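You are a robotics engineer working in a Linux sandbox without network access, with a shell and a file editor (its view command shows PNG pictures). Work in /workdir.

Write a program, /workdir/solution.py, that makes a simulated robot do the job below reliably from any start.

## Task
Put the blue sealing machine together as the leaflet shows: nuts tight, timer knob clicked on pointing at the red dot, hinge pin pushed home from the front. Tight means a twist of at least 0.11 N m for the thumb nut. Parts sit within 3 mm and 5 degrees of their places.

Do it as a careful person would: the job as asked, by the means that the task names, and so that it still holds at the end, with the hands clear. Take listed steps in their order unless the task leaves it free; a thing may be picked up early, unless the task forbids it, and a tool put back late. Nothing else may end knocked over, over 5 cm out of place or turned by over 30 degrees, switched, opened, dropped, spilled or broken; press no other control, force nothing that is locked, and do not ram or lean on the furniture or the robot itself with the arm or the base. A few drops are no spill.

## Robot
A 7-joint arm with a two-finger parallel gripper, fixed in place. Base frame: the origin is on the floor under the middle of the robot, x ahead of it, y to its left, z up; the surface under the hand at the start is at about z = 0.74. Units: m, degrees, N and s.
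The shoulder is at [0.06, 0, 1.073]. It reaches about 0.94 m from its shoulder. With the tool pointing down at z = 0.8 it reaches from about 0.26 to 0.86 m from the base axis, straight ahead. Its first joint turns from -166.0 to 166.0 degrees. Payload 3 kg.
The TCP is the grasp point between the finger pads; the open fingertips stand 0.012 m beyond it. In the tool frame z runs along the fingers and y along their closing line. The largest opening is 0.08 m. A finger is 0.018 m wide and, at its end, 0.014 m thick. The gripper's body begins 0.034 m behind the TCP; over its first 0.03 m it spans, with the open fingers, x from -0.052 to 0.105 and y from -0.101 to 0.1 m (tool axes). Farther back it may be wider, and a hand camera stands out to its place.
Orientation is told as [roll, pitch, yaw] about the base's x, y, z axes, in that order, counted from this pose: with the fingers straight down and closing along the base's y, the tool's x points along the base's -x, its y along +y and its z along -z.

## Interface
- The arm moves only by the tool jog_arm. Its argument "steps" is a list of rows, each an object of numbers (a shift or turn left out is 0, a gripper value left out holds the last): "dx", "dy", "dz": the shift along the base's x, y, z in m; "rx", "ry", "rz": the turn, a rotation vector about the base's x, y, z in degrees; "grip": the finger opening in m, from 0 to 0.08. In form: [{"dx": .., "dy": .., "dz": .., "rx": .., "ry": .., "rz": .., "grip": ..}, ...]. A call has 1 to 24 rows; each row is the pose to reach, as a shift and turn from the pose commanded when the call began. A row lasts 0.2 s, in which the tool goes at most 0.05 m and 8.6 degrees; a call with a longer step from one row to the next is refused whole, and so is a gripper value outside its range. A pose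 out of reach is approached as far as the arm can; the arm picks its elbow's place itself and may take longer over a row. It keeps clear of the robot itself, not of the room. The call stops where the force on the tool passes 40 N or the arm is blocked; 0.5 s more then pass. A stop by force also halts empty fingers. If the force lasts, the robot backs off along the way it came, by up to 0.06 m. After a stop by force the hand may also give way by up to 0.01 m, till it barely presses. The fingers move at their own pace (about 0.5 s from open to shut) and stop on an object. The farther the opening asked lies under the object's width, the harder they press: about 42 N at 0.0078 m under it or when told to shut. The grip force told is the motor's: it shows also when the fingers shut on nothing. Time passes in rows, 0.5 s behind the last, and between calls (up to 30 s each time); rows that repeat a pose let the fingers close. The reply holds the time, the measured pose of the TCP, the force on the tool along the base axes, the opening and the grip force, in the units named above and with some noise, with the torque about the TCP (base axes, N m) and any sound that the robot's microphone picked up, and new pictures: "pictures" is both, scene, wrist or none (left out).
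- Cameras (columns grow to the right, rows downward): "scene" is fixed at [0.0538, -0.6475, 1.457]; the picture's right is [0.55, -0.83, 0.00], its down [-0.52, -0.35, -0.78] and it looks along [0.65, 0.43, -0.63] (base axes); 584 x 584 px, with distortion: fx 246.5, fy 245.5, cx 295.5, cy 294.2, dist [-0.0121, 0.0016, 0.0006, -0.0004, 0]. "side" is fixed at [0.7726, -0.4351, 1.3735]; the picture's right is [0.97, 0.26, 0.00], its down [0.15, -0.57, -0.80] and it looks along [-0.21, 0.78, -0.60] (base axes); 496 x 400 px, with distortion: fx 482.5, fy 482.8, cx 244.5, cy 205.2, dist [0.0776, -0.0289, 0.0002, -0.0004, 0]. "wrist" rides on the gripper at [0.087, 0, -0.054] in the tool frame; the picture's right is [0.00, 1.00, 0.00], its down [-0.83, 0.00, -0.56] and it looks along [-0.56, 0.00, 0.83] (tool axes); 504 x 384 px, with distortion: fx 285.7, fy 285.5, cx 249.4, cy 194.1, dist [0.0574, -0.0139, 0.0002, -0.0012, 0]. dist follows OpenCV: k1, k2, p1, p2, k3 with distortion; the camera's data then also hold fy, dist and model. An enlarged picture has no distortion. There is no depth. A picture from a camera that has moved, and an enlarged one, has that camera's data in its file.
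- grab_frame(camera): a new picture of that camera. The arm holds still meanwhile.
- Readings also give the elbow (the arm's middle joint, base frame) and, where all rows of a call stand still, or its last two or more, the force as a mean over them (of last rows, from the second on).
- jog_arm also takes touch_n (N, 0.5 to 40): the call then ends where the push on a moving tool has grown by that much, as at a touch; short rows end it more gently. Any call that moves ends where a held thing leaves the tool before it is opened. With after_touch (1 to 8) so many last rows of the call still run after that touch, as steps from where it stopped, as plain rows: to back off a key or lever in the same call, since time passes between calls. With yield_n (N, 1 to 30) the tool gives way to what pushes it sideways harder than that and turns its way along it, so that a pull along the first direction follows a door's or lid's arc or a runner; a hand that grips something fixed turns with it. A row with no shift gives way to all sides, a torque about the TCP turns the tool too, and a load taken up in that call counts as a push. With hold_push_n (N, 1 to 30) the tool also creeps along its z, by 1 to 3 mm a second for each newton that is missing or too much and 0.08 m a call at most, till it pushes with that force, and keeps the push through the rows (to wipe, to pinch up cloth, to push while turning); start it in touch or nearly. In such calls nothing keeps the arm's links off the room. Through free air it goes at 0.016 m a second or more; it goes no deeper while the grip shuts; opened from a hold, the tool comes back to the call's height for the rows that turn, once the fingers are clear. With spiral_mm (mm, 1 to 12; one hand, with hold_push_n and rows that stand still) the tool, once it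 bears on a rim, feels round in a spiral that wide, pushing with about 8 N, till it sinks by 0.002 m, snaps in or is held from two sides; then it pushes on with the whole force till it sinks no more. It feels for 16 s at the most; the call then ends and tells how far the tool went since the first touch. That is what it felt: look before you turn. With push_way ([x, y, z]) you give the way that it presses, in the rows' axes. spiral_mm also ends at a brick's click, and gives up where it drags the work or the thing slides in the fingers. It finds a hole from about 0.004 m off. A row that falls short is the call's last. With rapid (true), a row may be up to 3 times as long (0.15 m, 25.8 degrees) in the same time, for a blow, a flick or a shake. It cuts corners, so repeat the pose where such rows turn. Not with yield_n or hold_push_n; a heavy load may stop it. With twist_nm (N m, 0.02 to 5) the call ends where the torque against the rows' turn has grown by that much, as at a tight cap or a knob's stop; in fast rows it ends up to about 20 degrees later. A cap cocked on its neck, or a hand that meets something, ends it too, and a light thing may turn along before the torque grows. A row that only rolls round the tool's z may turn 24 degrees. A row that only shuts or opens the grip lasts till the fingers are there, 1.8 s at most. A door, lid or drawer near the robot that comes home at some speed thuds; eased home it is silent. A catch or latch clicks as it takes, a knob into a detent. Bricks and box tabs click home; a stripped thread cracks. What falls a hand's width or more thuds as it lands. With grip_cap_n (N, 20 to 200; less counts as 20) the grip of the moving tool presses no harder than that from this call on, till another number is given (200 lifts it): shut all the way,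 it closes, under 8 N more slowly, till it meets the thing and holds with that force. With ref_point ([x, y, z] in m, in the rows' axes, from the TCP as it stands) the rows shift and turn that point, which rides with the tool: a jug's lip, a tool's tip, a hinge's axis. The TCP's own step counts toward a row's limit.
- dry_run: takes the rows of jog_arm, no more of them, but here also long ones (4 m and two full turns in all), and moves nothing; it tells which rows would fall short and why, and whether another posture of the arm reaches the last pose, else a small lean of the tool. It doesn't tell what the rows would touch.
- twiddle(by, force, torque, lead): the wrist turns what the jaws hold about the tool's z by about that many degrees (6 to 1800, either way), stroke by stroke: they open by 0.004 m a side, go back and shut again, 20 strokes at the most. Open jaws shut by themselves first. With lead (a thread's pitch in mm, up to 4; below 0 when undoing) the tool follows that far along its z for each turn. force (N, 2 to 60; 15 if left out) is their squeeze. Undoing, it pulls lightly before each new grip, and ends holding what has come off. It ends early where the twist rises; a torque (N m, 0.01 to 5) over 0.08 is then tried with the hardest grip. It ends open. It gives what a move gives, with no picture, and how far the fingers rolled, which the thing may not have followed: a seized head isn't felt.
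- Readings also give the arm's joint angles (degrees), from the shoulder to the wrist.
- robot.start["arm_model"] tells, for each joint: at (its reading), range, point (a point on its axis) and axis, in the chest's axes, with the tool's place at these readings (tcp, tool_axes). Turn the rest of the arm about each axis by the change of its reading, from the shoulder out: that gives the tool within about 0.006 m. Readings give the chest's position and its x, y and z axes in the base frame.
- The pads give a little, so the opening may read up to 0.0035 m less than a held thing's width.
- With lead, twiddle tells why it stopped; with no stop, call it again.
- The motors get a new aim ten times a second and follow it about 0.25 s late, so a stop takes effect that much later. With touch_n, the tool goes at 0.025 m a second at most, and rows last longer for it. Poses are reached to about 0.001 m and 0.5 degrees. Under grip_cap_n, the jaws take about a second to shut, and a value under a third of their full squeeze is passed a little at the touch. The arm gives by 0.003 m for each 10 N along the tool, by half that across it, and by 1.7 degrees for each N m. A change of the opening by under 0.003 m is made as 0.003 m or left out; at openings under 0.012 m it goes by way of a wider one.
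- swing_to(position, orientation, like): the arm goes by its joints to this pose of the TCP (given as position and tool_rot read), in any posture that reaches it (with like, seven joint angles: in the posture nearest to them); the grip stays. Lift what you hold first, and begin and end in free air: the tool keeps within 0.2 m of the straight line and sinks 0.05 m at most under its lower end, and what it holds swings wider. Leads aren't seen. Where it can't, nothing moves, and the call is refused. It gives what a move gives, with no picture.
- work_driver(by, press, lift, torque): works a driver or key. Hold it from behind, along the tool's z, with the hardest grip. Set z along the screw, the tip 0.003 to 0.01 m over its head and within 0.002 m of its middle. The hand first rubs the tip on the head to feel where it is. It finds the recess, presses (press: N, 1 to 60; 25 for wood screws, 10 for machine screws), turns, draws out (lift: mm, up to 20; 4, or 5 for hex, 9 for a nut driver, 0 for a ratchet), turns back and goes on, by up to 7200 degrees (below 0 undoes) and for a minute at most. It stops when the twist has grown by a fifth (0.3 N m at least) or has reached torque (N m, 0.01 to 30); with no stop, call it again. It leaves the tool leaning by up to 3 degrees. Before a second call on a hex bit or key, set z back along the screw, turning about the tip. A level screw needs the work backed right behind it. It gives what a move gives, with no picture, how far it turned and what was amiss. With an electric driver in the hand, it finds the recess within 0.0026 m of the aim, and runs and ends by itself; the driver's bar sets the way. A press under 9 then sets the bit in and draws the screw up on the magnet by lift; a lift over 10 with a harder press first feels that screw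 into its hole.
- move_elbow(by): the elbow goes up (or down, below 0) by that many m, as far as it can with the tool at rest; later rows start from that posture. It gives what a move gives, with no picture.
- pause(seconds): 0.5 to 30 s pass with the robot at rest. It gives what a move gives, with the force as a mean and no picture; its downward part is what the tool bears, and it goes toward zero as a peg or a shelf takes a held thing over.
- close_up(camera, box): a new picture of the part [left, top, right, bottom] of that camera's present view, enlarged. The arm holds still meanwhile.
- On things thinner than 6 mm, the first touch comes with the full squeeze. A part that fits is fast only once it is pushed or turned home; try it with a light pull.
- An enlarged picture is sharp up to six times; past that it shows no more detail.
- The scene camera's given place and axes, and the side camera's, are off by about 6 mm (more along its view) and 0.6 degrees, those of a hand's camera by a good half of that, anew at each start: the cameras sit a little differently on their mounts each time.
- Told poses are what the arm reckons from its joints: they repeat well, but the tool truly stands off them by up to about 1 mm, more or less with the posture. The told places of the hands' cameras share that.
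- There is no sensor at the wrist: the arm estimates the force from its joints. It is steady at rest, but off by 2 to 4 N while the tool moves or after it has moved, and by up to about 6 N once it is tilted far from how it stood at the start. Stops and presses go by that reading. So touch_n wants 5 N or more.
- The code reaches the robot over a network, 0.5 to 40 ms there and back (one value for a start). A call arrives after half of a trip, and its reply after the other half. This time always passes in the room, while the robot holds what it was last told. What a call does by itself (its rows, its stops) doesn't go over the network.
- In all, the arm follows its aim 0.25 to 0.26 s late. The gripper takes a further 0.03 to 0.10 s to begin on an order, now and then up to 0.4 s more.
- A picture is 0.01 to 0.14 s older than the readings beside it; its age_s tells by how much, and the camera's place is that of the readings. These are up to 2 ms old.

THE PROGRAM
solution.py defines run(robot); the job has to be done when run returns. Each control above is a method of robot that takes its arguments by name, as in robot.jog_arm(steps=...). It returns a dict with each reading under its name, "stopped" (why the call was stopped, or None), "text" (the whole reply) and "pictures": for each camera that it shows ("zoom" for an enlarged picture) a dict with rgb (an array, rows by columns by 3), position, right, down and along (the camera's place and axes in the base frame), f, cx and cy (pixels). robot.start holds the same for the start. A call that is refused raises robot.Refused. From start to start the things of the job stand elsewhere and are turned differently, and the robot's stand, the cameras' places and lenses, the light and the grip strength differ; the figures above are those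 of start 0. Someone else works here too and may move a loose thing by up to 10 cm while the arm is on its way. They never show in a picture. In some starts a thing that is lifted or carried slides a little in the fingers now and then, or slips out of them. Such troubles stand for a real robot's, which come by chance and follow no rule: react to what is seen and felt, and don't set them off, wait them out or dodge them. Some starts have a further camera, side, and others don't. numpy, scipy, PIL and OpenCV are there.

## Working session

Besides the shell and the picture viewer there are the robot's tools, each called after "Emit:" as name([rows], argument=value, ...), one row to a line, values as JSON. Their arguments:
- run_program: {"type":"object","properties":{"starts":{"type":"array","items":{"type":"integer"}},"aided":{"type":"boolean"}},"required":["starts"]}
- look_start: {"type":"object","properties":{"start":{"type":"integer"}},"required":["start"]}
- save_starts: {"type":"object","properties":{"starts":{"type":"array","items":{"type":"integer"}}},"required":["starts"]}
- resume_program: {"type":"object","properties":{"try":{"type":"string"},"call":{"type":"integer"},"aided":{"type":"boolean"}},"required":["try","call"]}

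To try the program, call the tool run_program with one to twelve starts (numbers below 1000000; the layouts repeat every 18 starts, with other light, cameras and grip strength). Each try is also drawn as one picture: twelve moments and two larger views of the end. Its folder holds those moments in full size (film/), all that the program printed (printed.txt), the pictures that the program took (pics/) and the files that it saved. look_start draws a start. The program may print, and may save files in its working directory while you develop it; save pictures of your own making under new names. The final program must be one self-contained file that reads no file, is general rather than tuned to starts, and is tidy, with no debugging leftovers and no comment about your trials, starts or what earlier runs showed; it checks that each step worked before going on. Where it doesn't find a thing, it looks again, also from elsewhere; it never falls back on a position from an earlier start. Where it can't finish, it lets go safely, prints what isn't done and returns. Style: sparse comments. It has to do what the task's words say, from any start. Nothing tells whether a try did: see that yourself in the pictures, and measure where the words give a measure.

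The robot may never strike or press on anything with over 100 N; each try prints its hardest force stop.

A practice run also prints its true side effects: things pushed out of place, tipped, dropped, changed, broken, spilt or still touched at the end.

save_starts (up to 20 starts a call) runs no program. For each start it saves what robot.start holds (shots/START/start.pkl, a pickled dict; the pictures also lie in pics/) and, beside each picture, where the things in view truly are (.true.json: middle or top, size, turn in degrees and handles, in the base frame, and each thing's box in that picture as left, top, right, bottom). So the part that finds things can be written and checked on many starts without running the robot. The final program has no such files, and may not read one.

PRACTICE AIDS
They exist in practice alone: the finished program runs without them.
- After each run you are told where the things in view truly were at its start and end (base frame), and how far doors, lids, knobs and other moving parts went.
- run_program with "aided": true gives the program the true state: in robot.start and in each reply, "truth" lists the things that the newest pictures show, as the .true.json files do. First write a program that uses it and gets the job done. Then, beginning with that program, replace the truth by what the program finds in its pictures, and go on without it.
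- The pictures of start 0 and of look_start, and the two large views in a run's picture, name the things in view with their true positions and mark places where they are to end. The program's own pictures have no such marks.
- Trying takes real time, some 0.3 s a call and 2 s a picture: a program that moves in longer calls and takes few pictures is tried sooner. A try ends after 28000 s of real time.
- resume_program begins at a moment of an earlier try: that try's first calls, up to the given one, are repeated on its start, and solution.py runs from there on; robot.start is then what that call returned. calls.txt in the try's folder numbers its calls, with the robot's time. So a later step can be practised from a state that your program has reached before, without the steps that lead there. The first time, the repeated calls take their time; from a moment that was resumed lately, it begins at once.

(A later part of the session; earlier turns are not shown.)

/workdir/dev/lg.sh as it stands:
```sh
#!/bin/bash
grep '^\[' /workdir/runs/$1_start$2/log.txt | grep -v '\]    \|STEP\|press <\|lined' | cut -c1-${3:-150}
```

Emit:
run_program(starts=[38,39,41,42,44,45,46,47,48,49,51,52], aided=true)

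```text
start 38: the program ran to its end; ended at 1038 s after 872 calls; force stops 0; side effects: none; picture: runs/019_start38/film.png
truly, at the start (base frame, m): sealer base middle [0.446, 0.659, 0.788], turned -48.0 degrees; insulating bar middle [0.132, 0.749, 0.754], turned 48.0 degrees; heating wire middle [0.2, 0.688, 0.753], turned 48.0 degrees; wire cover middle [0.167, 0.718, 0.756], turned 48.0 degrees; clamp plate middle [0.101, 0.778, 0.753], turned 48.0 degrees; clamp plate middle [0.23, 0.661, 0.753], turned 48.0 degrees; pressing arm middle [0.295, 0.504, 0.755], turned -165.0 degrees; hinge pin middle [0.508, 0.438, 0.767], turned -66.0 degrees; thumb nut middle [0.425, 0.448, 0.747], turned 140.0 degrees; thumb nut middle [0.571, 0.372, 0.747], turned 155.0 degrees; thumb nut middle [0.667, 0.583, 0.747], turned 104.0 degrees; thumb nut middle [0.621, 0.597, 0.747], turned -119.0 degrees; timer knob middle [0.67, 0.511, 0.748], turned 34.0 degrees; pin block middle [0.508, 0.438, 0.761], turned -66.0 degrees; tartlet insert middle [0.63, 0.254, 0.751], turned -46.0 degrees; short divider middle [0.683, 0.307, 0.759], turned -45.0 degrees
truly, at the end (base frame, m): sealer base middle [0.448, 0.661, 0.788], turned -48.0 degrees; insulating bar middle [0.462, 0.647, 0.8], turned 132.0 degrees; heating wire middle [0.461, 0.646, 0.804], turned 133.0 degrees; wire cover middle [0.462, 0.647, 0.802], turned 132.0 degrees; clamp plate middle [0.443, 0.63, 0.801], turned 133.0 degrees; clamp plate middle [0.481, 0.663, 0.801], turned 132.0 degrees; pressing arm middle [0.456, 0.653, 0.822], turned -48.0 degrees; hinge pin middle [0.36, 0.75, 0.825], turned -48.0 degrees; thumb nut middle [0.517, 0.623, 0.81], turned 155.0 degrees;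 thumb nut middle [0.406, 0.67, 0.81], turned 76.0 degrees; thumb nut middle [0.48, 0.588, 0.81], turned 56.0 degrees; thumb nut middle [0.443, 0.704, 0.81], turned -115.0 degrees; timer knob middle [0.515, 0.545, 0.807], turned -47.0 degrees; parts rest middle [0.166, 0.719, 0.746], turned -42.0 degrees; sealer leaflet middle [0.545, 0.875, 0.873], turned -53.0 degrees; pin block middle [0.508, 0.438, 0.761], turned -66.0 degrees

start 39: the program ran to its end; ended at 339 s after 305 calls; force stops 0; side effects: none; picture: runs/019_start39/film.png
truly, at the start (base frame, m): sealer base middle [0.491, 0.127, 0.788], turned 84.0 degrees; insulating bar middle [0.652, 0.52, 0.754], turned -14.0 degrees; heating wire middle [0.629, 0.431, 0.753], turned -14.0 degrees; wire cover middle [0.64, 0.475, 0.756], turned -14.0 degrees; clamp plate middle [0.663, 0.561, 0.753], turned -14.0 degrees; clamp plate middle [0.619, 0.392, 0.753], turned -14.0 degrees; pressing arm middle [0.753, 0.168, 0.755], turned -111.0 degrees; hinge pin middle [0.615, 0.004, 0.767], turned -72.0 degrees; thumb nut middle [0.654, 0.08, 0.747], turned 65.0 degrees; thumb nut middle [0.687, -0.069, 0.747], turned 78.0 degrees; thumb nut middle [0.737, -0.012, 0.747], turned 21.0 degrees; thumb nut middle [0.855, -0.072, 0.747], turned 123.0 degrees; timer knob middle [0.891, -0.029, 0.748], turned -171.0 degrees; pin block middle [0.616, 0.004, 0.761], turned -72.0 degrees; tartlet insert middle [0.575, -0.216, 0.751], turned -91.0 degrees; short divider middle [0.65, -0.216, 0.759], turned -90.0 degrees
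truly, at the end (base frame, m): sealer base middle [0.49, 0.127, 0.788], turned 84.0 degrees; insulating bar middle [0.492, 0.147, 0.8], turned 84.0 degrees; heating wire middle [0.492, 0.147, 0.804], turned 84.0 degrees; wire cover middle [0.492, 0.147, 0.802], turned 84.0 degrees; clamp plate middle [0.518, 0.144, 0.801], turned -96.0 degrees; clamp plate middle [0.467, 0.15, 0.801], turned 84.0 degrees; pressing arm middle [0.753, 0.168, 0.755], turned -111.0 degrees; hinge pin middle [0.615, 0.004, 0.767], turned -72.0 degrees; thumb nut middle [0.399, 0.226, 0.747], turned 116.0 degrees; thumb nut middle [0.687, -0.069, 0.747], turned 78.0 degrees; thumb nut middle [0.737, -0.012, 0.747], turned 21.0 degrees; thumb nut middle [0.855, -0.072, 0.747], turned 123.0 degrees; timer knob middle [0.891, -0.029, 0.748], turned -171.0 degrees; pin block middle [0.616, 0.004, 0.761], turned -72.0 degrees; parts rest middle [0.641, 0.476, 0.746], turned -104.0 degrees
Gave up: the thumb nut doesn't go on its stud. Not fitted: thumb nut, thumb nut, thumb nut, thumb nut, timer knob, pressing arm, hinge pin.

start 41: the program ran to its end; ended at 1080 s after 867 calls; force stops 1, the hardest at 40 N; side effects: none; picture: runs/019_start41/film.png
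truly, at the start (base frame, m): sealer base middle [0.744, 0.34, 0.788], turned -90.0 degrees; insulating bar middle [0.561, 0.641, 0.754], turned -10.0 degrees; heating wire middle [0.545, 0.552, 0.753], turned -10.0 degrees; wire cover middle [0.553, 0.596, 0.756], turned -10.0 degrees; clamp plate middle [0.568, 0.684, 0.753], turned -10.0 degrees; clamp plate middle [0.538, 0.511, 0.753], turned -10.0 degrees; pressing arm middle [0.523, 0.291, 0.755], turned 143.0 degrees; hinge pin middle [0.53, 0.13, 0.767], turned -102.0 degrees; thumb nut middle [0.61, 0.141, 0.747], turned 164.0 degrees; thumb nut middle [0.591, 0.06, 0.747], turned 100.0 degrees; thumb nut middle [0.804, 0.147, 0.747], turned 110.0 degrees; thumb nut middle [0.653, 0.07, 0.747], turned 84.0 degrees; timer knob middle [0.727, 0.139, 0.748], turned -65.0 degrees; tartlet insert middle [0.525, -0.066, 0.751], turned -91.0 degrees; short divider middle [0.6, -0.066, 0.759], turned -90.0 degrees; pin block middle [0.53, 0.129, 0.761], turned -102.0 degrees
truly, at the end (base frame, m): sealer base middle [0.742, 0.34, 0.788], turned -91.0 degrees; insulating bar middle [0.742, 0.32, 0.8], turned 90.0 degrees; heating wire middle [0.742, 0.32, 0.804], turned 90.0 degrees; wire cover middle [0.741, 0.32, 0.802], turned 90.0 degrees; clamp plate middle [0.716, 0.32, 0.801], turned 90.0 degrees; clamp plate middle [0.767, 0.319, 0.801], turned 90.0 degrees; pressing arm middle [0.742, 0.328, 0.822], turned -91.0 degrees; hinge pin middle [0.738, 0.465, 0.825], turned -91.0 degrees; thumb nut middle [0.717, 0.375, 0.81], turned 63.0 degrees; thumb nut middle [0.767, 0.265, 0.81], turned 121.0 degrees; thumb nut middle [0.716, 0.265, 0.81], turned 153.0 degrees; thumb nut middle [0.768, 0.374,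 0.81], turned 88.0 degrees; timer knob middle [0.712, 0.209, 0.807], turned -90.0 degrees; sealer leaflet middle [0.916, 0.395, 0.873], turned -86.0 degrees; parts rest middle [0.553, 0.597, 0.746], turned -100.0 degrees; pin block middle [0.529, 0.13, 0.761], turned -102.0 degrees

start 42: the program ran to its end; ended at 399 s after 248 calls; force stops 9, the hardest at 40 N; side effects: none; picture: runs/019_start42/film.png
truly, at the start (base frame, m): sealer base middle [0.758, 0.059, 0.788], turned -89.0 degrees; insulating bar middle [0.735, 0.402, 0.754], turned -23.0 degrees; heating wire middle [0.7, 0.318, 0.753], turned -23.0 degrees; wire cover middle [0.718, 0.36, 0.756], turned -23.0 degrees; clamp plate middle [0.752, 0.442, 0.753], turned -23.0 degrees; clamp plate middle [0.684, 0.28, 0.753], turned -23.0 degrees; pressing arm middle [0.582, 0.055, 0.755], turned -80.0 degrees; hinge pin middle [0.526, -0.192, 0.767], turned -81.0 degrees; thumb nut middle [0.647, -0.16, 0.747], turned 109.0 degrees; thumb nut middle [0.743, -0.134, 0.747], turned 102.0 degrees; thumb nut middle [0.604, -0.144, 0.747], turned 23.0 degrees; thumb nut middle [0.67, -0.099, 0.747], turned -153.0 degrees; timer knob middle [0.819, -0.189, 0.748], turned -16.0 degrees; pin block middle [0.527, -0.192, 0.761], turned -80.0 degrees; tartlet insert middle [0.525, -0.366, 0.751], turned -91.0 degrees; short divider middle [0.6, -0.366, 0.759], turned -90.0 degrees
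truly, at the end (base frame, m): sealer base middle [0.758, 0.059, 0.788], turned -89.0 degrees; insulating bar middle [0.759, 0.039, 0.8], turned 91.0 degrees; heating wire middle [0.759, 0.039, 0.804], turned 91.0 degrees; wire cover middle [0.759, 0.039, 0.802], turned 91.0 degrees; clamp plate middle [0.752, 0.442, 0.753], turned -23.0 degrees; clamp plate middle [0.784, 0.039, 0.801], turned 91.0 degrees; pressing arm middle [0.582, 0.055, 0.755], turned -80.0 degrees; hinge pin middle [0.526, -0.192, 0.767], turned -81.0 degrees; thumb nut middle [0.647, -0.16, 0.747], turned 109.0 degrees; thumb nut middle [0.743, -0.134, 0.747], turned 102.0 degrees; thumb nut middle [0.604, -0.144, 0.747], turned 23.0 degrees; thumb nut middle [0.67, -0.099, 0.747], turned -153.0 degrees; timer knob middle [0.819, -0.189, 0.748], turned -16.0 degrees; parts rest middle [0.718, 0.361, 0.746], turned -113.0 degrees; sealer leaflet middle [0.925, 0.061, 0.873], turned -90.0 degrees
Gave up: stopped in row 5: the force on the tool passed its limit at 40 N (the readings are from after the stop); the commanded pose is now the measured one. Not fitted: clamp plate, thumb nut, thumb nut, thumb nut, thumb nut, timer knob, pressing arm, hinge pin.

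start 44: the program ran to its end; ended at 478 s after 431 calls; force stops 0; side effects: none; picture: runs/019_start44/film.png
truly, at the start (base frame, m): sealer base middle [0.799, 0.281, 0.788], turned -97.0 degrees; insulating bar middle [0.609, 0.618, 0.754], turned 4.0 degrees; heating wire middle [0.615, 0.527, 0.753], turned 4.0 degrees; wire cover middle [0.612, 0.572, 0.756], turned 4.0 degrees; clamp plate middle [0.606, 0.661, 0.753], turned 4.0 degrees; clamp plate middle [0.618, 0.487, 0.753], turned 4.0 degrees; pressing arm middle [0.637, 0.286, 0.755], turned -70.0 degrees; hinge pin middle [0.564, 0.074, 0.767], turned -101.0 degrees; thumb nut middle [0.665, 0.098, 0.747], turned 92.0 degrees; thumb nut middle [0.682, -0.025, 0.747], turned 137.0 degrees; thumb nut middle [0.723, 0.076, 0.747], turned 102.0 degrees; thumb nut middle [0.626, 0.106, 0.747], turned 103.0 degrees; timer knob middle [0.822, 0.041, 0.748], turned -9.0 degrees; pin block middle [0.564, 0.073, 0.761], turned -101.0 degrees; tartlet insert middle [0.575, -0.116, 0.751], turned -91.0 degrees; short divider middle [0.65, -0.116, 0.759], turned -90.0 degrees
truly, at the end (base frame, m): sealer base middle [0.8, 0.281, 0.788], turned -97.0 degrees; insulating bar middle [0.798, 0.261, 0.8], turned 83.0 degrees; heating wire middle [0.798, 0.262, 0.804], turned 83.0 degrees; wire cover middle [0.798, 0.262, 0.802], turned 83.0 degrees; clamp plate middle [0.773, 0.264, 0.801], turned 83.0 degrees; clamp plate middle [0.823, 0.258, 0.801], turned 83.0 degrees; pressing arm middle [0.637, 0.286, 0.755], turned -70.0 degrees; hinge pin middle [0.564, 0.074, 0.767], turned -101.0 degrees; thumb nut middle [0.577, 0.251, 0.747], turned 123.0 degrees; thumb nut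 middle [0.682, -0.025, 0.747], turned 137.0 degrees; thumb nut middle [0.723, 0.076, 0.747], turned 102.0 degrees; thumb nut middle [0.816, 0.204, 0.81], turned 51.0 degrees; timer knob middle [0.822, 0.041, 0.748], turned -9.0 degrees; pin block middle [0.564, 0.073, 0.761], turned -101.0 degrees; tartlet insert middle [0.575, -0.116, 0.751], turned -91.0 degrees; short divider middle [0.65, -0.116, 0.759], turned -90.0 degrees
Gave up: the thumb nut doesn't go on its stud. Not fitted: thumb nut, thumb nut, thumb nut, timer knob, pressing arm, hinge pin.

start 45: the program ran to its end; ended at 221 s after 159 calls; force stops 8, the hardest at 40 N; side effects: none; picture: runs/019_start45/film.png
truly, at the start (base frame, m): sealer base middle [0.697, 0.147, 0.788], turned -76.0 degrees; insulating bar middle [0.622, 0.509, 0.754], turned -16.0 degrees; heating wire middle [0.597, 0.421, 0.753], turned -16.0 degrees; wire cover middle [0.61, 0.464, 0.756], turned -16.0 degrees; clamp plate middle [0.634, 0.55, 0.753], turned -16.0 degrees; clamp plate middle [0.586, 0.382, 0.753], turned -16.0 degrees; pressing arm middle [0.538, 0.13, 0.755], turned -93.0 degrees; hinge pin middle [0.461, -0.022, 0.767], turned -109.0 degrees; thumb nut middle [0.595, -0.026, 0.747], turned 80.0 degrees; thumb nut middle [0.596, -0.089, 0.747], turned -95.0 degrees; thumb nut middle [0.802, 0.032, 0.747], turned 90.0 degrees; thumb nut middle [0.632, -0.085, 0.747], turned 83.0 degrees; timer knob middle [0.779, -0.129, 0.748], turned 132.0 degrees; pin block middle [0.461, -0.023, 0.761], turned -109.0 degrees; parts rest middle [0.61, 0.465, 0.746], turned -106.0 degrees; sealer leaflet middle [0.923, 0.169, 0.873], turned -90.0 degrees
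truly, at the end (base frame, m): sealer base middle [0.697, 0.147, 0.788], turned -76.0 degrees; insulating bar middle [0.703, 0.127, 0.8], turned 104.0 degrees; heating wire middle [0.703, 0.127, 0.804], turned 104.0 degrees; wire cover middle [0.702, 0.127, 0.802], turned 103.0 degrees; clamp plate middle [0.634, 0.55, 0.753], turned -16.0 degrees; clamp plate middle [0.727, 0.133, 0.801], turned 104.0 degrees; pressing arm middle [0.538, 0.13, 0.755], turned -93.0 degrees; hinge pin middle [0.461, -0.022, 0.767], turned -109.0 degrees; thumb nut middle [0.595, -0.026, 0.747], turned 80.0 degrees; thumb nut middle [0.596, -0.089, 0.747], turned -95.0 degrees; thumb nut middle [0.802, 0.032, 0.747], turned 90.0 degrees; thumb nut middle [0.632, -0.085, 0.747], turned 83.0 degrees; timer knob middle [0.779, -0.129, 0.748], turned 132.0 degrees; parts rest middle [0.61, 0.465, 0.746], turned -106.0 degrees
Gave up: stopped in row 5: the force on the tool passed its limit at 40 N (the readings are from after the stop); the commanded pose is now the measured one. Not fitted: clamp plate, thumb nut, thumb nut, thumb nut, thumb nut, timer knob, pressing arm, hinge pin.

start 46: the program ran to its end; ended at 836 s after 716 calls; force stops 0; side effects: none; picture: runs/019_start46/film.png
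truly, at the start (base frame, m): sealer base middle [0.794, 0.184, 0.788], turned -97.0 degrees; insulating bar middle [0.642, 0.549, 0.754], turned 5.0 degrees; heating wire middle [0.65, 0.458, 0.753], turned 5.0 degrees; wire cover middle [0.646, 0.503, 0.756], turned 5.0 degrees; clamp plate middle [0.638, 0.592, 0.753], turned 5.0 degrees; clamp plate middle [0.654, 0.418, 0.753], turned 5.0 degrees; pressing arm middle [0.531, 0.234, 0.755], turned -138.0 degrees; hinge pin middle [0.495, 0.053, 0.767], turned -57.0 degrees; thumb nut middle [0.698, 0.11, 0.747], turned 67.0 degrees; thumb nut middle [0.62, -0.066, 0.747], turned 64.0 degrees; thumb nut middle [0.704, 0.063, 0.747], turned 94.0 degrees; thumb nut middle [0.608, -0.011, 0.747], turned 76.0 degrees; timer knob middle [0.79, -0.028, 0.748], turned -17.0 degrees; pin block middle [0.495, 0.053, 0.761], turned -57.0 degrees; tartlet insert middle [0.575, -0.216, 0.751], turned -91.0 degrees; short divider middle [0.65, -0.216, 0.759], turned -90.0 degrees
truly, at the end (base frame, m): sealer base middle [0.793, 0.183, 0.788], turned -97.0 degrees; insulating bar middle [0.791, 0.163, 0.8], turned 83.0 degrees; heating wire middle [0.791, 0.164, 0.804], turned 83.0 degrees; wire cover middle [0.791, 0.164, 0.802], turned 83.0 degrees; clamp plate middle [0.766, 0.166, 0.801], turned 83.0 degrees; clamp plate middle [0.816, 0.161, 0.801], turned 83.0 degrees; pressing arm middle [0.792, 0.172, 0.822], turned -97.0 degrees; hinge pin middle [0.804, 0.308, 0.825], turned -97.0 degrees; thumb nut middle [0.823, 0.215, 0.81], turned 87.0 degrees; thumb nut middle [0.772, 0.221, 0.81], turned 56.0 degrees; thumb nut middle [0.759, 0.112, 0.81], turned -77.0 degrees; thumb nut middle [0.809, 0.106, 0.81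], turned 55.0 degrees; timer knob middle [0.748, 0.057, 0.807], turned -97.0 degrees; sealer leaflet middle [0.971, 0.201, 0.873], turned -89.0 degrees; parts rest middle [0.646, 0.504, 0.746], turned -85.0 degrees; pin block middle [0.495, 0.053, 0.761], turned -56.0 degrees

start 47: the program ran to its end; ended at 236 s after 163 calls; force stops 8, the hardest at 45 N; side effects: none; picture: runs/019_start47/film.png
truly, at the start (base frame, m): sealer base middle [0.798, -0.021, 0.788], turned -91.0 degrees; insulating bar middle [0.782, 0.363, 0.754], turned -7.0 degrees; heating wire middle [0.771, 0.273, 0.753], turned -7.0 degrees; wire cover middle [0.777, 0.317, 0.756], turned -7.0 degrees; clamp plate middle [0.787, 0.406, 0.753], turned -7.0 degrees; clamp plate middle [0.766, 0.232, 0.753], turned -7.0 degrees; pressing arm middle [0.624, -0.034, 0.755], turned -93.0 degrees; hinge pin middle [0.504, -0.139, 0.767], turned -83.0 degrees; thumb nut middle [0.678, -0.176, 0.747], turned 74.0 degrees; thumb nut middle [0.66, -0.274, 0.747], turned 88.0 degrees; thumb nut middle [0.835, -0.201, 0.747], turned 78.0 degrees; thumb nut middle [0.711, -0.304, 0.747], turned 125.0 degrees; timer knob middle [0.73, -0.246, 0.748], turned 150.0 degrees; pin block middle [0.504, -0.14, 0.761], turned -83.0 degrees
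truly, at the end (base frame, m): sealer base middle [0.798, -0.021, 0.788], turned -91.0 degrees; insulating bar middle [0.797, -0.041, 0.8], turned 89.0 degrees; heating wire middle [0.798, -0.042, 0.804], turned 89.0 degrees; wire cover middle [0.797, -0.041, 0.802], turned 89.0 degrees; clamp plate middle [0.787, 0.406, 0.753], turned -7.0 degrees; clamp plate middle [0.823, -0.042, 0.801], turned 89.0 degrees; pressing arm middle [0.624, -0.034, 0.755], turned -93.0 degrees; hinge pin middle [0.504, -0.139, 0.767], turned -83.0 degrees; thumb nut middle [0.678, -0.176, 0.747], turned 74.0 degrees; thumb nut middle [0.66, -0.274, 0.747], turned 88.0 degrees; thumb nut middle [0.835, -0.201, 0.747], turned 78.0 degrees; thumb nut middle [0.711, -0.304, 0.747], turned 125.0 degrees; timer knob middle [0.73, -0.246, 0.748], turned 150.0 degrees; parts rest middle [0.777, 0.318, 0.746], turned -97.0 degrees
Gave up: stopped in row 4: the force on the tool passed its limit at 40 N (the readings are from after the stop); the commanded pose is now the measured one. Not fitted: clamp plate, thumb nut, thumb nut, thumb nut, thumb nut, timer knob, pressing arm, hinge pin.

start 48: the program ran to its end; ended at 299 s after 203 calls; force stops 0; side effects: none; picture: runs/019_start48/film.png
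truly, at the start (base frame, m): sealer base middle [0.735, 0.114, 0.788], turned -93.0 degrees; insulating bar middle [0.732, 0.486, 0.754], turned -22.0 degrees; heating wire middle [0.697, 0.402, 0.753], turned -22.0 degrees; wire cover middle [0.714, 0.443, 0.756], turned -22.0 degrees; clamp plate middle [0.748, 0.526, 0.753], turned -22.0 degrees; clamp plate middle [0.681, 0.364, 0.753], turned -22.0 degrees; pressing arm middle [0.497, 0.192, 0.755], turned -150.0 degrees; hinge pin middle [0.515, -0.018, 0.767], turned -112.0 degrees; thumb nut middle [0.586, -0.005, 0.747], turned 93.0 degrees; thumb nut middle [0.508, -0.095, 0.747], turned 78.0 degrees; thumb nut middle [0.629, -0.099, 0.747], turned 93.0 degrees; thumb nut middle [0.815, -0.064, 0.747], turned 79.0 degrees; timer knob middle [0.737, -0.1, 0.748], turned 9.0 degrees; pin block middle [0.515, -0.019, 0.761], turned -112.0 degrees
truly, at the end (base frame, m): sealer base middle [0.735, 0.114, 0.788], turned -93.0 degrees; insulating bar middle [0.735, 0.094, 0.8], turned 87.0 degrees; heating wire middle [0.734, 0.094, 0.804], turned 87.0 degrees; wire cover middle [0.735, 0.094, 0.802], turned 87.0 degrees; clamp plate middle [0.754, 0.549, 0.741], turned -23.0 degrees; clamp plate middle [0.76, 0.093, 0.801], turned 87.0 degrees; pressing arm middle [0.497, 0.192, 0.755], turned -150.0 degrees; hinge pin middle [0.515, -0.018, 0.767], turned -112.0 degrees; thumb nut middle [0.586, -0.005, 0.747], turned 93.0 degrees; thumb nut middle [0.508, -0.095, 0.747], turned 78.0 degrees; thumb nut middle [0.629, -0.099, 0.747], turned 93.0 degrees; thumb nut middle [0.815, -0.064, 0.747], turned 79.0 degrees; timer knob middle [0.737, -0.1, 0.748], turned 9.0 degrees; parts rest middle [0.715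, 0.444, 0.746], turned -112.0 degrees; sealer leaflet middle [0.924, 0.174, 0.873], turned -91.0 degrees
Gave up: the clamp plate can't be taken as it lies. Not fitted: clamp plate, thumb nut, thumb nut, thumb nut, thumb nut, timer knob, pressing arm, hinge pin.

start 49: the program ran to its end; ended at 225 s after 159 calls; force stops 8, the hardest at 40 N; side effects: none; picture: runs/019_start49/film.png
truly, at the start (base frame, m): sealer base middle [0.711, 0.101, 0.788], turned 80.0 degrees; insulating bar middle [0.672, 0.457, 0.754], turned 7.0 degrees; heating wire middle [0.683, 0.366, 0.753], turned 7.0 degrees; wire cover middle [0.677, 0.411, 0.756], turned 7.0 degrees; clamp plate middle [0.666, 0.499, 0.753], turned 7.0 degrees; clamp plate middle [0.688, 0.326, 0.753], turned 7.0 degrees; pressing arm middle [0.567, 0.075, 0.755], turned 95.0 degrees; hinge pin middle [0.542, -0.139, 0.767], turned -113.0 degrees; thumb nut middle [0.687, -0.093, 0.747], turned 98.0 degrees; thumb nut middle [0.799, -0.179, 0.747], turned 98.0 degrees; thumb nut middle [0.739, -0.096, 0.747], turned 60.0 degrees; thumb nut middle [0.711, -0.208, 0.747], turned 120.0 degrees; timer knob middle [0.83, -0.134, 0.748], turned -11.0 degrees; pin block middle [0.542, -0.139, 0.761], turned -113.0 degrees
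truly, at the end (base frame, m): sealer base middle [0.711, 0.101, 0.788], turned 80.0 degrees; insulating bar middle [0.715, 0.12, 0.8], turned 80.0 degrees; heating wire middle [0.715, 0.12, 0.804], turned 80.0 degrees; wire cover middle [0.715, 0.12, 0.802], turned 80.0 degrees; clamp plate middle [0.666, 0.499, 0.753], turned 7.0 degrees; clamp plate middle [0.69, 0.124, 0.801], turned 80.0 degrees; pressing arm middle [0.567, 0.075, 0.755], turned 95.0 degrees; hinge pin middle [0.542, -0.139, 0.767], turned -113.0 degrees; thumb nut middle [0.687, -0.093, 0.747], turned 98.0 degrees; thumb nut middle [0.799, -0.179, 0.747], turned 98.0 degrees; thumb nut middle [0.739, -0.096, 0.747], turned 60.0 degrees; thumb nut middle [0.711, -0.208, 0.747], turned 120.0 degrees; timer knob middle [0.83, -0.134, 0.748], turned -11.0 degrees; parts rest middle [0.677, 0.412, 0.746], turned -83.0 degrees
Gave up: stopped in row 4: the force on the tool passed its limit at 40 N (the readings are from after the stop); the commanded pose is now the measured one. Not fitted: clamp plate, thumb nut, thumb nut, thumb nut, thumb nut, timer knob, pressing arm, hinge pin.

start 51: the program ran to its end; ended at 1066 s after 840 calls; force stops 0; side effects: none; picture: runs/019_start51/film.png
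truly, at the start (base frame, m): sealer base middle [0.698, 0.226, 0.788], turned -98.0 degrees; insulating bar middle [0.624, 0.594, 0.754], turned 7.0 degrees; heating wire middle [0.636, 0.504, 0.753], turned 7.0 degrees; wire cover middle [0.63, 0.548, 0.756], turned 7.0 degrees; clamp plate middle [0.619, 0.637, 0.753], turned 7.0 degrees; clamp plate middle [0.641, 0.463, 0.753], turned 7.0 degrees; pressing arm middle [0.458, 0.278, 0.755], turned -159.0 degrees; hinge pin middle [0.507, 0.024, 0.767], turned -102.0 degrees; thumb nut middle [0.564, 0.106, 0.747], turned 126.0 degrees; thumb nut middle [0.621, 0.029, 0.747], turned 118.0 degrees; thumb nut middle [0.69, 0.044, 0.747], turned 69.0 degrees; thumb nut middle [0.672, -0.023, 0.747], turned 114.0 degrees; timer knob middle [0.801, 0.049, 0.748], turned -155.0 degrees; tartlet insert middle [0.525, -0.166, 0.751], turned -91.0 degrees; short divider middle [0.6, -0.166, 0.759], turned -90.0 degrees; short divider middle [0.64, -0.166, 0.759], turned -90.0 degrees
truly, at the end (base frame, m): sealer base middle [0.697, 0.226, 0.788], turned -98.0 degrees; insulating bar middle [0.695, 0.207, 0.8], turned 82.0 degrees; heating wire middle [0.694, 0.207, 0.804], turned 82.0 degrees; wire cover middle [0.695, 0.207, 0.802], turned 82.0 degrees; clamp plate middle [0.67, 0.21, 0.801], turned 82.0 degrees; clamp plate middle [0.72, 0.203, 0.801], turned 82.0 degrees; pressing arm middle [0.696, 0.215, 0.822], turned -98.0 degrees; hinge pin middle [0.711, 0.351, 0.825], turned -98.0 degrees; thumb nut middle [0.712, 0.148, 0.81], turned 78.0 degrees; thumb nut middle [0.677, 0.265, 0.81], turned 50.0 degrees; thumb nut middle [0.661, 0.156, 0.81], turned -4.0 degrees; thumb nut middle [0.728, 0.257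, 0.81], turned 77.0 degrees; timer knob middle [0.65, 0.101, 0.807], turned -98.0 degrees; sealer leaflet middle [0.91, 0.358, 0.873], turned -84.0 degrees; parts rest middle [0.63, 0.549, 0.746], turned -83.0 degrees; pin block middle [0.507, 0.023, 0.761], turned -102.0 degrees

start 52: the program ran to its end; ended at 368 s after 321 calls; force stops 0; side effects: none; picture: runs/019_start52/film.png
truly, at the start (base frame, m): sealer base middle [0.744, 0.343, 0.788], turned 92.0 degrees; insulating bar middle [0.566, 0.663, 0.754], turned 2.0 degrees; heating wire middle [0.569, 0.572, 0.753], turned 2.0 degrees; wire cover middle [0.567, 0.617, 0.756], turned 2.0 degrees; clamp plate middle [0.565, 0.706, 0.753], turned 2.0 degrees; clamp plate middle [0.57, 0.532, 0.753], turned 2.0 degrees; pressing arm middle [0.519, 0.348, 0.755], turned -145.0 degrees; hinge pin middle [0.517, 0.188, 0.767], turned -114.0 degrees; thumb nut middle [0.649, 0.206, 0.747], turned 94.0 degrees; thumb nut middle [0.616, 0.108, 0.747], turned 84.0 degrees; thumb nut middle [0.627, 0.159, 0.747], turned 88.0 degrees; thumb nut middle [0.574, 0.115, 0.747], turned 43.0 degrees; timer knob middle [0.716, 0.086, 0.748], turned -82.0 degrees; pin block middle [0.517, 0.187, 0.761], turned -114.0 degrees
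truly, at the end (base frame, m): sealer base middle [0.744, 0.343, 0.788], turned 92.0 degrees; insulating bar middle [0.743, 0.363, 0.8], turned 92.0 degrees; heating wire middle [0.743, 0.364, 0.804], turned 92.0 degrees; wire cover middle [0.743, 0.364, 0.802], turned 92.0 degrees; clamp plate middle [0.769, 0.364, 0.801], turned 92.0 degrees; clamp plate middle [0.718, 0.363, 0.801], turned 92.0 degrees; pressing arm middle [0.519, 0.348, 0.755], turned -145.0 degrees; hinge pin middle [0.517, 0.188, 0.767], turned -114.0 degrees; thumb nut middle [0.649, 0.206, 0.747], turned 94.0 degrees; thumb nut middle [0.616, 0.108, 0.747], turned 84.0 degrees; thumb nut middle [0.627, 0.159, 0.747], turned 88.0 degrees; thumb nut middle [0.626, 0.327, 0.747], turned -98.0 degrees; timer knob middle [0.716, 0.086, 0.748], turned -82.0 degrees; pin block middle [0.517, 0.187, 0.761], turned -114.0 degrees; sealer leaflet middle [0.915, 0.356, 0.873], turned -87.0 degrees; parts rest middle [0.567, 0.618, 0.746], turned -88.0 degrees
Gave up: the thumb nut doesn't go on its stud. Not fitted: thumb nut, thumb nut, thumb nut, thumb nut, timer knob, pressing arm, hinge pin.
```

```bash
cd /workdir; for s in 45 42 41; do echo == $s; dev/lg.sh 019 $s 140 | grep -B2 -m2 'limit'; done; for s in 41 42 45 47 49; do grep -m1 'passed its limit' runs/019_start$s/replies.txt | sed 's/stopped in row.*measured one//' | cut -c1-330; done
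```

```text
== 45
[126 t162] INSPECT clamp plate <0.4 0.4 -0.2|r-0.0 p0.0 y0.2> 0.96
[128 t171] confirm clamp plate <634.9 547.6 753.5|r0.0 p-0.0 y163.8> 0.99 <635.0 547.6 753.3|r0.0 p-0.0 y163.8> 0.99
[129 t173] TROUBLE stopped in row 6: the force on the tool passed its limit at 40 N (the readings are from after the stop); the commanded po
[132 t178] confirm clamp plate <635.0 547.9 753.2|r0.0 p0.0 y163.8> 1.00 <635.0 547.9 753.2|r0.0 p-0.0 y163.8> 1.00
[133 t180] TROUBLE stopped in row 4: the force on the tool passed its limit at 40 N (the readings are from after the stop); the commanded po
== 42
[125 t188] candidate wire cover <730.3 44.0 799.5|r-0.0 p0.0 y90.9> 0.39
[137 t227] candidate wire cover <674.1 49.2 751.7|r-0.0 p0.0 y92.0> 0.44
[156 t276] TROUBLE stopped in row 8: the force on the tool passed its limit at 40 N (the readings are from after the stop); the commanded po
--
[215 t342] INSPECT clamp plate <0.4 0.3 -0.1|r-0.0 p-0.0 y0.2> 0.96
[217 t349] confirm clamp plate <749.1 442.9 752.1|r-0.0 p0.0 y157.3> 0.75 <749.2 442.9 752.1|r-0.0 p0.0 y157.3> 0.66
[218 t351] TROUBLE stopped in row 6: the force on the tool passed its limit at 40 N (the readings are from after the stop); the commanded po
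== 41
141 jog_arm {} 1 t: 198.6 | position: [0.3792, 0.5938, 0.7523] | tool_rot: [0.0, -0.1, 110.7] | wrist_force: [1.5, 0.5, 3.0] | mean force: [0.21, -2.94, 8.67] | torque: [-0.18, -0.01, -0.02] | grip_width: 0.0294 | finger_force: 0.1 | joint angles: [37.1, 53.9, 27.8, 93.2, -34.4, 41.6, -29.3] | joints allow a turn about the tool'
156 jog_arm {} 9 t: 275.9 | position: [0.4525, 0.4691, 1.0804] | tool_rot: [1.5, 9.2, 51.3] | wrist_force: [-0.9, -2.3, 1.0] | torque: [0.35, -0.37, -0.01] | grip_width: 0.0799 | finger_force: 0.0 | joint angles: [70.6, 17.9, -24.2, 93.4, 8.1, 79.7, -6.4] | joints allow a turn about the tool's z of: [130.0, -210.0] | stops so fa
129 jog_arm {} 6 t: 172.8 | position: [0.6294, 0.5501, 0.8321] | tool_rot: [0.6, 0.2, -16.2] | wrist_force: [-1.9, -2.2, 0.1] | torque: [0.2, -0.28, -0.07] | grip_width: 0.0327 | finger_force: 0.0 | joint angles: [49.7, 65.4, -11.4, 51.1, 12.1, 64.0, 55.8] | joints allow a turn about the tool's z of: [70.0, -280.0] | stops so fa
133 jog_arm {} 8 t: 182.0 | position: [0.7749, 0.3969, 0.875] | tool_rot: [2.0, -14.1, -7.3] | wrist_force: [-0.6, 0.0, -0.2] | torque: [-0.1, 0.09, 0.02] | grip_width: 0.0333 | finger_force: 0.1 | joint angles: [38.8, 58.8, -14.4, 61.1, 6.4, 48.9, 36.0] | joints allow a turn about the tool's z of: [90.0, -260.0] | stops so far:
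129 jog_arm {} 15 t: 175.9 | position: [0.6703, 0.4984, 0.8777] | tool_rot: [0.2, -0.1, 7.5] | wrist_force: [-2.5, -3.1, 1.0] | torque: [0.32, -0.24, 0.36] | grip_width: 0.08 | finger_force: 0.1 | joint angles: [37.1, 59.7, 3.9, 53.9, -3.5, 66.4, 33.0] | joints allow a turn about the tool's z of: [90.0, -250.0] | stops so far: 1
```

```bash
cd /workdir; ls runs/019_start45/film | head -30; python - <<'E'
import cv2,numpy as np,glob
f=sorted(glob.glob('/workdir/runs/019_start45/film/*'))
print([cv2.imread(x).shape for x in f[-4:]])
E
```

```text
00_0s.png
01_12s.png
02_30s.png
03_60s.png
04_71s.png
05_88s.png
06_105s.png
07_127s.png
08_144s.png
09_171s.png
10_204s.png
11_221s.png
[(400, 640, 3), (400, 640, 3), (400, 640, 3), (400, 640, 3)]
```

View /workdir/runs/019_start45/film.png

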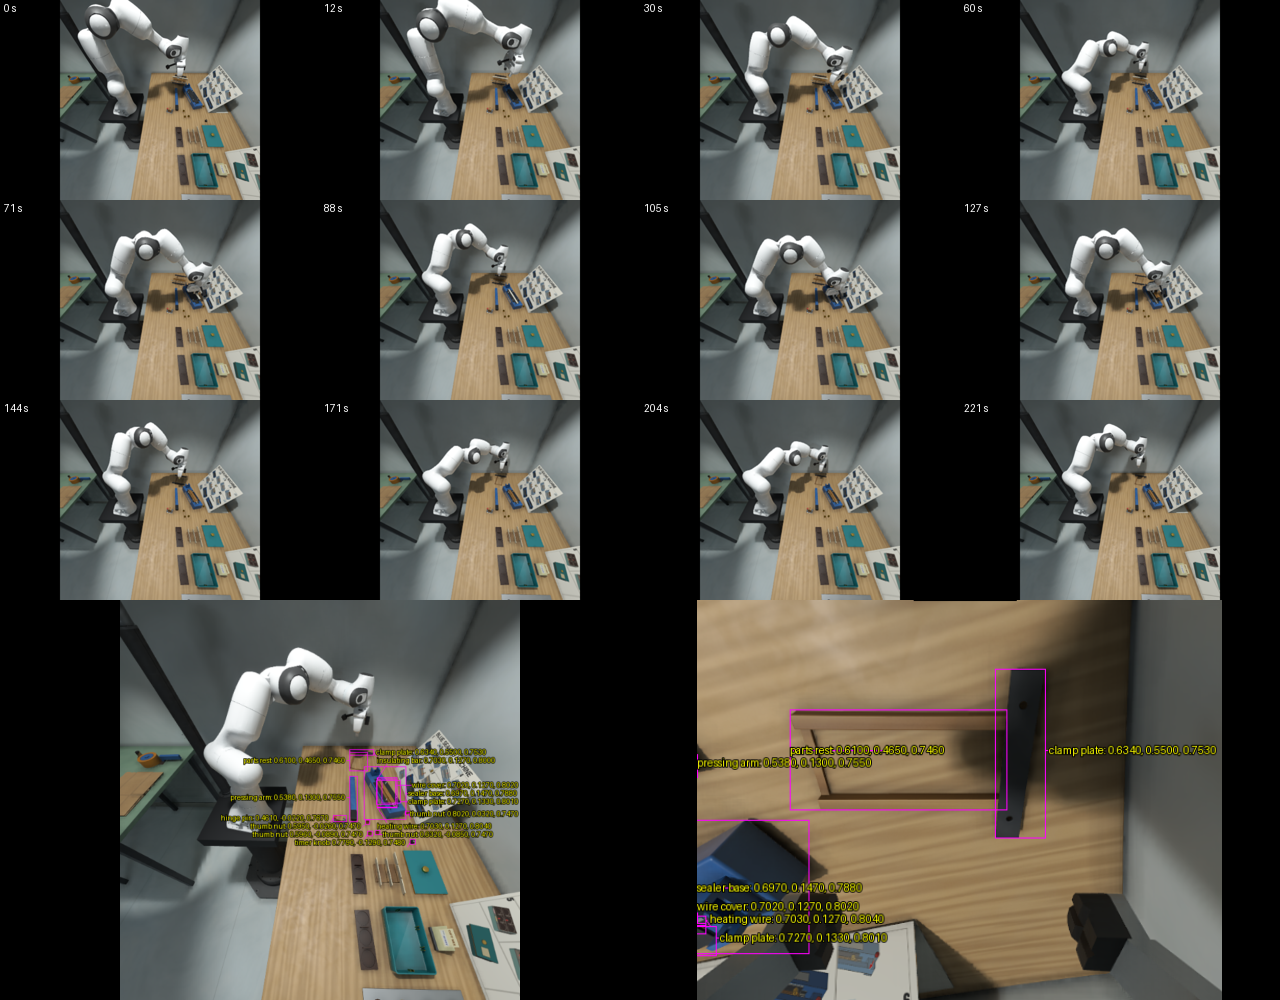

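```bash
cd /workdir; for s in 39 44 52 38 41 46 51; do echo == $s; grep '\] nut on' runs/019_start$s/log.txt | cut -c1-90 | head -6; done; echo; dev/lg.sh 019 48 | sed -n '/INSPECT clamp/,$p' | head -9; dev/lg.sh 019 41 | grep '^\[1[34][0-9] '
```

```text
== 39
[170 t210] nut on <-0.7 -0.4 10.7|r-0.2 p0.6 y-0.0> [-0.5  0.8  0.7]
[182 t217] nut on <0.2 -0.5 11.7|r-0.6 p1.6 y-0.3> [-0.7  1.2  3.8]
[209 t247] nut on <-0.6 0.0 12.2|r-0.1 p-0.2 y-0.2> [0.2 1.2 1.3]
[223 t256] nut on <-0.1 -0.5 12.3|r0.3 p0.1 y-0.1> [0.5 1.7 0.2]
[249 t287] nut on <0.2 0.1 12.1|r0.1 p-0.2 y-0.1> [0.9 1.7 2. ]
[261 t295] nut on <-0.1 -0.2 12.0|r0.1 p-0.2 y-0.1> [0.1 0.7 0.9]
== 44
[181 t220] nut on <-0.5 -0.7 5.0|r-0.0 p0.3 y-0.2> [-1.1  1.7  2.5]
[297 t356] nut on <0.1 0.4 11.6|r-0.1 p0.1 y-0.0> [-1.3  0.9  1.4]
[309 t364] nut on <0.3 -0.3 12.3|r0.1 p-0.1 y0.0> [-1.3  0.4  1.9]
[334 t390] nut on <0.2 -0.2 12.4|r-0.1 p-0.0 y0.2> [-1.6  0.4  1.7]
[348 t399] nut on <0.3 0.6 12.0|r-0.1 p0.0 y-0.3> [-1.   0.7  1.5]
[375 t426] nut on <0.3 0.0 12.2|r-0.3 p0.1 y-0.2> [-1.1  0.8  2.5]
== 52
[188 t241] nut on <-0.4 0.3 11.9|r-0.1 p0.0 y0.1> [0.7 1.5 1.2]
[202 t250] nut on <-0.1 -0.2 11.9|r-0.1 p0.1 y-0.0> [0.9 1.2 0. ]
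[227 t275] nut on <0.2 0.5 11.9|r0.3 p0.0 y-0.1> [-0.5  2.3  1.2]
[239 t283] nut on <0.5 0.3 12.2|r0.0 p0.1 y-0.1> [-0.1  2.8  1.8]
[264 t311] nut on <0.4 -0.2 11.5|r0.1 p-0.2 y-0.1> [-0.8  1.3  1.9]
[276 t319] nut on <0.0 0.4 11.9|r-0.1 p0.2 y-0.1> [-0.2  1.1  1.4]
== 38
[164 t202] nut on <0.8 0.8 11.4|r-0.0 p0.3 y-0.1> [ 0.8 -0.7  0.6]
[177 t212] nut on <0.3 -0.2 10.8|r-0.0 p-0.2 y-0.2> [ 0.  -0.9  1.4]
[202 t237] nut on <-0.7 -0.5 5.0|r-0.0 p0.0 y-0.0> [0.5 0.2 0.4]
[318 t371] nut on <-0.0 0.7 11.4|r-0.2 p-0.0 y-0.0> [ 0.2 -1.   2.4]
[332 t380] nut on <0.6 -0.1 11.0|r0.2 p0.0 y-0.0> [-0.6 -1.1  1.3]
[358 t408] nut on <0.2 0.1 10.5|r0.2 p0.2 y0.0> [ 0.9 -2.   1.6]
== 41
[213 t276] nut on <-0.6 -0.2 4.9|r0.0 p0.1 y-0.1> [ 1.1 -0.2  2.4]
[319 t409] nut on <0.5 0.1 11.8|r-0.7 p1.2 y-0.1> [-0.6  1.4  0.7]
[332 t417] nut on <-0.0 -0.4 11.3|r0.1 p0.1 y-0.1> [0.6 0.9 2.9]
[357 t443] nut on <0.2 0.4 12.0|r-0.7 p0.3 y-0.2> [0.1 1.4 0.5]
[371 t452] nut on <-0.1 0.1 11.7|r-0.2 p-0.2 y0.3> [0.6 1.4 1.6]
[397 t480] nut on <-0.2 0.3 12.1|r-0.7 p-0.4 y-0.1> [2.2 0.8 2.4]
== 46
[178 t215] nut on <0.1 -0.2 11.2|r-0.3 p-0.1 y-0.3> [-1.6 -0.2  1. ]
[192 t225] nut on <-0.6 -0.0 5.1|r0.2 p0.2 y0.1> [-0.5  0.4  0.9]
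[296 t348] nut on <-0.4 0.0 4.7|r0.1 p0.1 y-0.1> [-2.1 -1.1  3.9]
[395 t470] nut on <-0.4 -0.5 10.4|r0.2 p-0.0 y0.2> [-1.8 -1.7  0.9]
[407 t478] nut on <-0.3 0.3 6.0|r0.2 p-0.1 y-0.3> [-6.9 -3.8  0.1]
[509 t612] nut on <-0.3 -0.2 10.6|r-0.3 p-0.0 y-0.4> [-1.1 -0.7  1.2]
== 51
[164 t201] nut on <-0.2 -0.6 5.0|r0.1 p0.0 y0.1> [-0.7 -0.4 -2. ]
[285 t346] nut on <0.8 0.2 11.9|r-0.1 p-0.1 y-0.1> [-0.4  0.5 -1.4]
[297 t354] nut on <0.8 -0.1 11.7|r-0.1 p-0.0 y-0.1> [-2.2 -1.9 -1.8]
[322 t378] nut on <0.1 0.0 12.0|r-0.0 p0.2 y-0.1> [-0.1 -0.7 -2. ]
[336 t388] nut on <0.2 0.3 11.7|r0.3 p-0.0 y0.3> [ 0.8 -1.3 -0.5]
[363 t417] nut on <-0.5 -1.3 5.7|r-0.0 p0.1 y0.2> [ 0.6 -2.4 -1.7]

[128 t165] INSPECT clamp plate <0.0 0.2 -0.1|r0.0 p0.0 y0.1> 0.90
[130 t172] confirm clamp plate <749.3 527.1 753.8|r0.0 p-0.0 y157.7> 0.85 <749.3 527.2 753.7|r0.0 p-0.0 y157.7> 0.84
[137 t182] take clamp plate hold <63.9 1.3 8.5|r-7.0 p22.0 y0.0> err <0.1 0.3 0.1|r-0.1 p-0.1 y0.1> 23.40 24.20 slack 8.59
[137 t182] set down <506.7 427.7 758.7|r-7.0 p21.9 y-135.8> <550.0 475.0 750.4|r0.0 p0.0 y-135.9>
[138 t183] TROUBLE stopped in row 4: the held thing left the tool; the commanded pose is now the measured one
[141 t192] candidate clamp plate <755.4 550.7 742.0|r0.0 p0.0 y157.2> 0.84
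[145 t200] study clamp plate <755.7 550.7 741.9|r0.9 p-0.0 y157.4> [0.83, 0.83]
[147 t204] confirm clamp plate <755.3 550.5 742.0|r0.9 p-0.0 y157.4> 0.79 <755.3 550.5 742.1|r0.9 p-0.0 y157.4> 0.80
[147 t204] TROUBLE the clamp plate can't be taken as it lies
[135 t193] confirm clamp plate <375.1 600.5 740.8|r-0.0 p-0.0 y-69.5> 0.63 <374.9 601.0 740.5|r-0.0 p-0.0 y-69.3> 0.95
[141 t199] take clamp plate hold <6.0 -0.0 10.9|r0.0 p0.0 y180.0> err <-0.4 -0.1 0.7|r-0.0 p0.0 y-0.0> 29.40 0.10 slack 122.23
[141 t199] TROUBLE the fingers didn't close on the clamp plate
[144 t205] confirm clamp plate <375.3 601.0 740.3|r-0.0 p0.1 y-69.3> 0.95 <375.3 601.1 740.2|r-0.0 p0.1 y-69.3> 0.95
```

```bash
cd /workdir; r(){ grep "^$2 " runs/019_start$1/replies.txt | sed 's/the force on the tool changed//; s/| joint angles.*//; s/tool_rot[^|]*|//' | cut -c1-330; }; r 44 293; r 44 294; r 44 295; r 44 307; r 44 179; r 52 186; r 52 200;  r 41 140; r 41 141; grep '^141 ' runs/019_start41/replies.txt | sed 's/.*joints allow//' | cut -c1-400;  grep '^295 ' runs/019_start44/replies.txt | sed 's/.*joints allow//' | cut -c1-400
```

```text
293 jog_arm {} 2 t: 353.8 | position: [0.7794, 0.3188, 0.8308] |  wrist_force: [-1.2, 1.2, 0.7] | torque: [-0.19, -0.23, 0.04] | grip_width: 0.017 | finger_force: 43.1 
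294 jog_arm {} 2 t: 354.7 | position: [0.7787, 0.3197, 0.831] |  wrist_force: [-0.9, 0.7, 0.7] | torque: [-0.07, -0.26, 0.02] | grip_width: 0.017 | finger_force: 43.3 
295 jog_arm {'touch_n': 6} 8 t: 356.3 | position: [0.7789, 0.3196, 0.8296] |  wrist_force: [-1.3, 0.9, 1.4] | torque: [-0.08, -0.19, 0.04] | grip_width: 0.017 | finger_force: 43.0 
307 jog_arm {'touch_n': 6} 8 t: 364.2 | position: [0.7798, 0.3195, 0.8297] |  wrist_force: [-1.3, 0.4, 1.9] | torque: [-0.01, -0.16, 0.05] | grip_width: 0.017 | finger_force: 43.2 
179 jog_arm {'touch_n': 6} 8 t: 219.8 | position: [0.8163, 0.2035, 0.8231] |  wrist_force: [-1.1, 1.7, 2.5] | torque: [-0.23, -0.13, -0.14] | grip_width: 0.0163 | finger_force: 43.1 
186 jog_arm {'touch_n': 6} 9 t: 241.0 | position: [0.7161, 0.4186, 0.8289] |  wrist_force: [0.7, 1.5, 1.2] | torque: [-0.2, 0.05, -0.04] | grip_width: 0.016 | finger_force: 39.0 
200 jog_arm {'touch_n': 6} 8 t: 250.2 | position: [0.7161, 0.4177, 0.8288] |  wrist_force: [0.9, 1.2, 0.0] | torque: [-0.03, 0.02, -0.03] | grip_width: 0.016 | finger_force: 39.1 
140 jog_arm {'touch_n': 7} 6 t: 197.9 | position: [0.3792, 0.5939, 0.7523] |  wrist_force: [1.3, -0.9, 2.6] | torque: [-0.12, 0.09, -0.06] | grip_width: 0.0334 | finger_force: 0.0 
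141 jog_arm {} 1 t: 198.6 | position: [0.3792, 0.5938, 0.7523] |  wrist_force: [1.5, 0.5, 3.0] | mean force: [0.21, -2.94, 8.67] | torque: [-0.18, -0.01, -0.02] | grip_width: 0.0294 | finger_force: 0.1 
 a turn about the tool's z of: [190.0, -190.0] | stops so far: 1, the hardest at 40 N | stopped in row 1: the force on the tool passed its limit at 40 N (the readings are from after the stop); the commanded pose is now the measured one
 a turn about the tool's z of: [150.0, -190.0] | stopped in row 5: the force on the tool changed by as much as was asked; the commanded pose now lies on the row's line, as far along as the tool got
```

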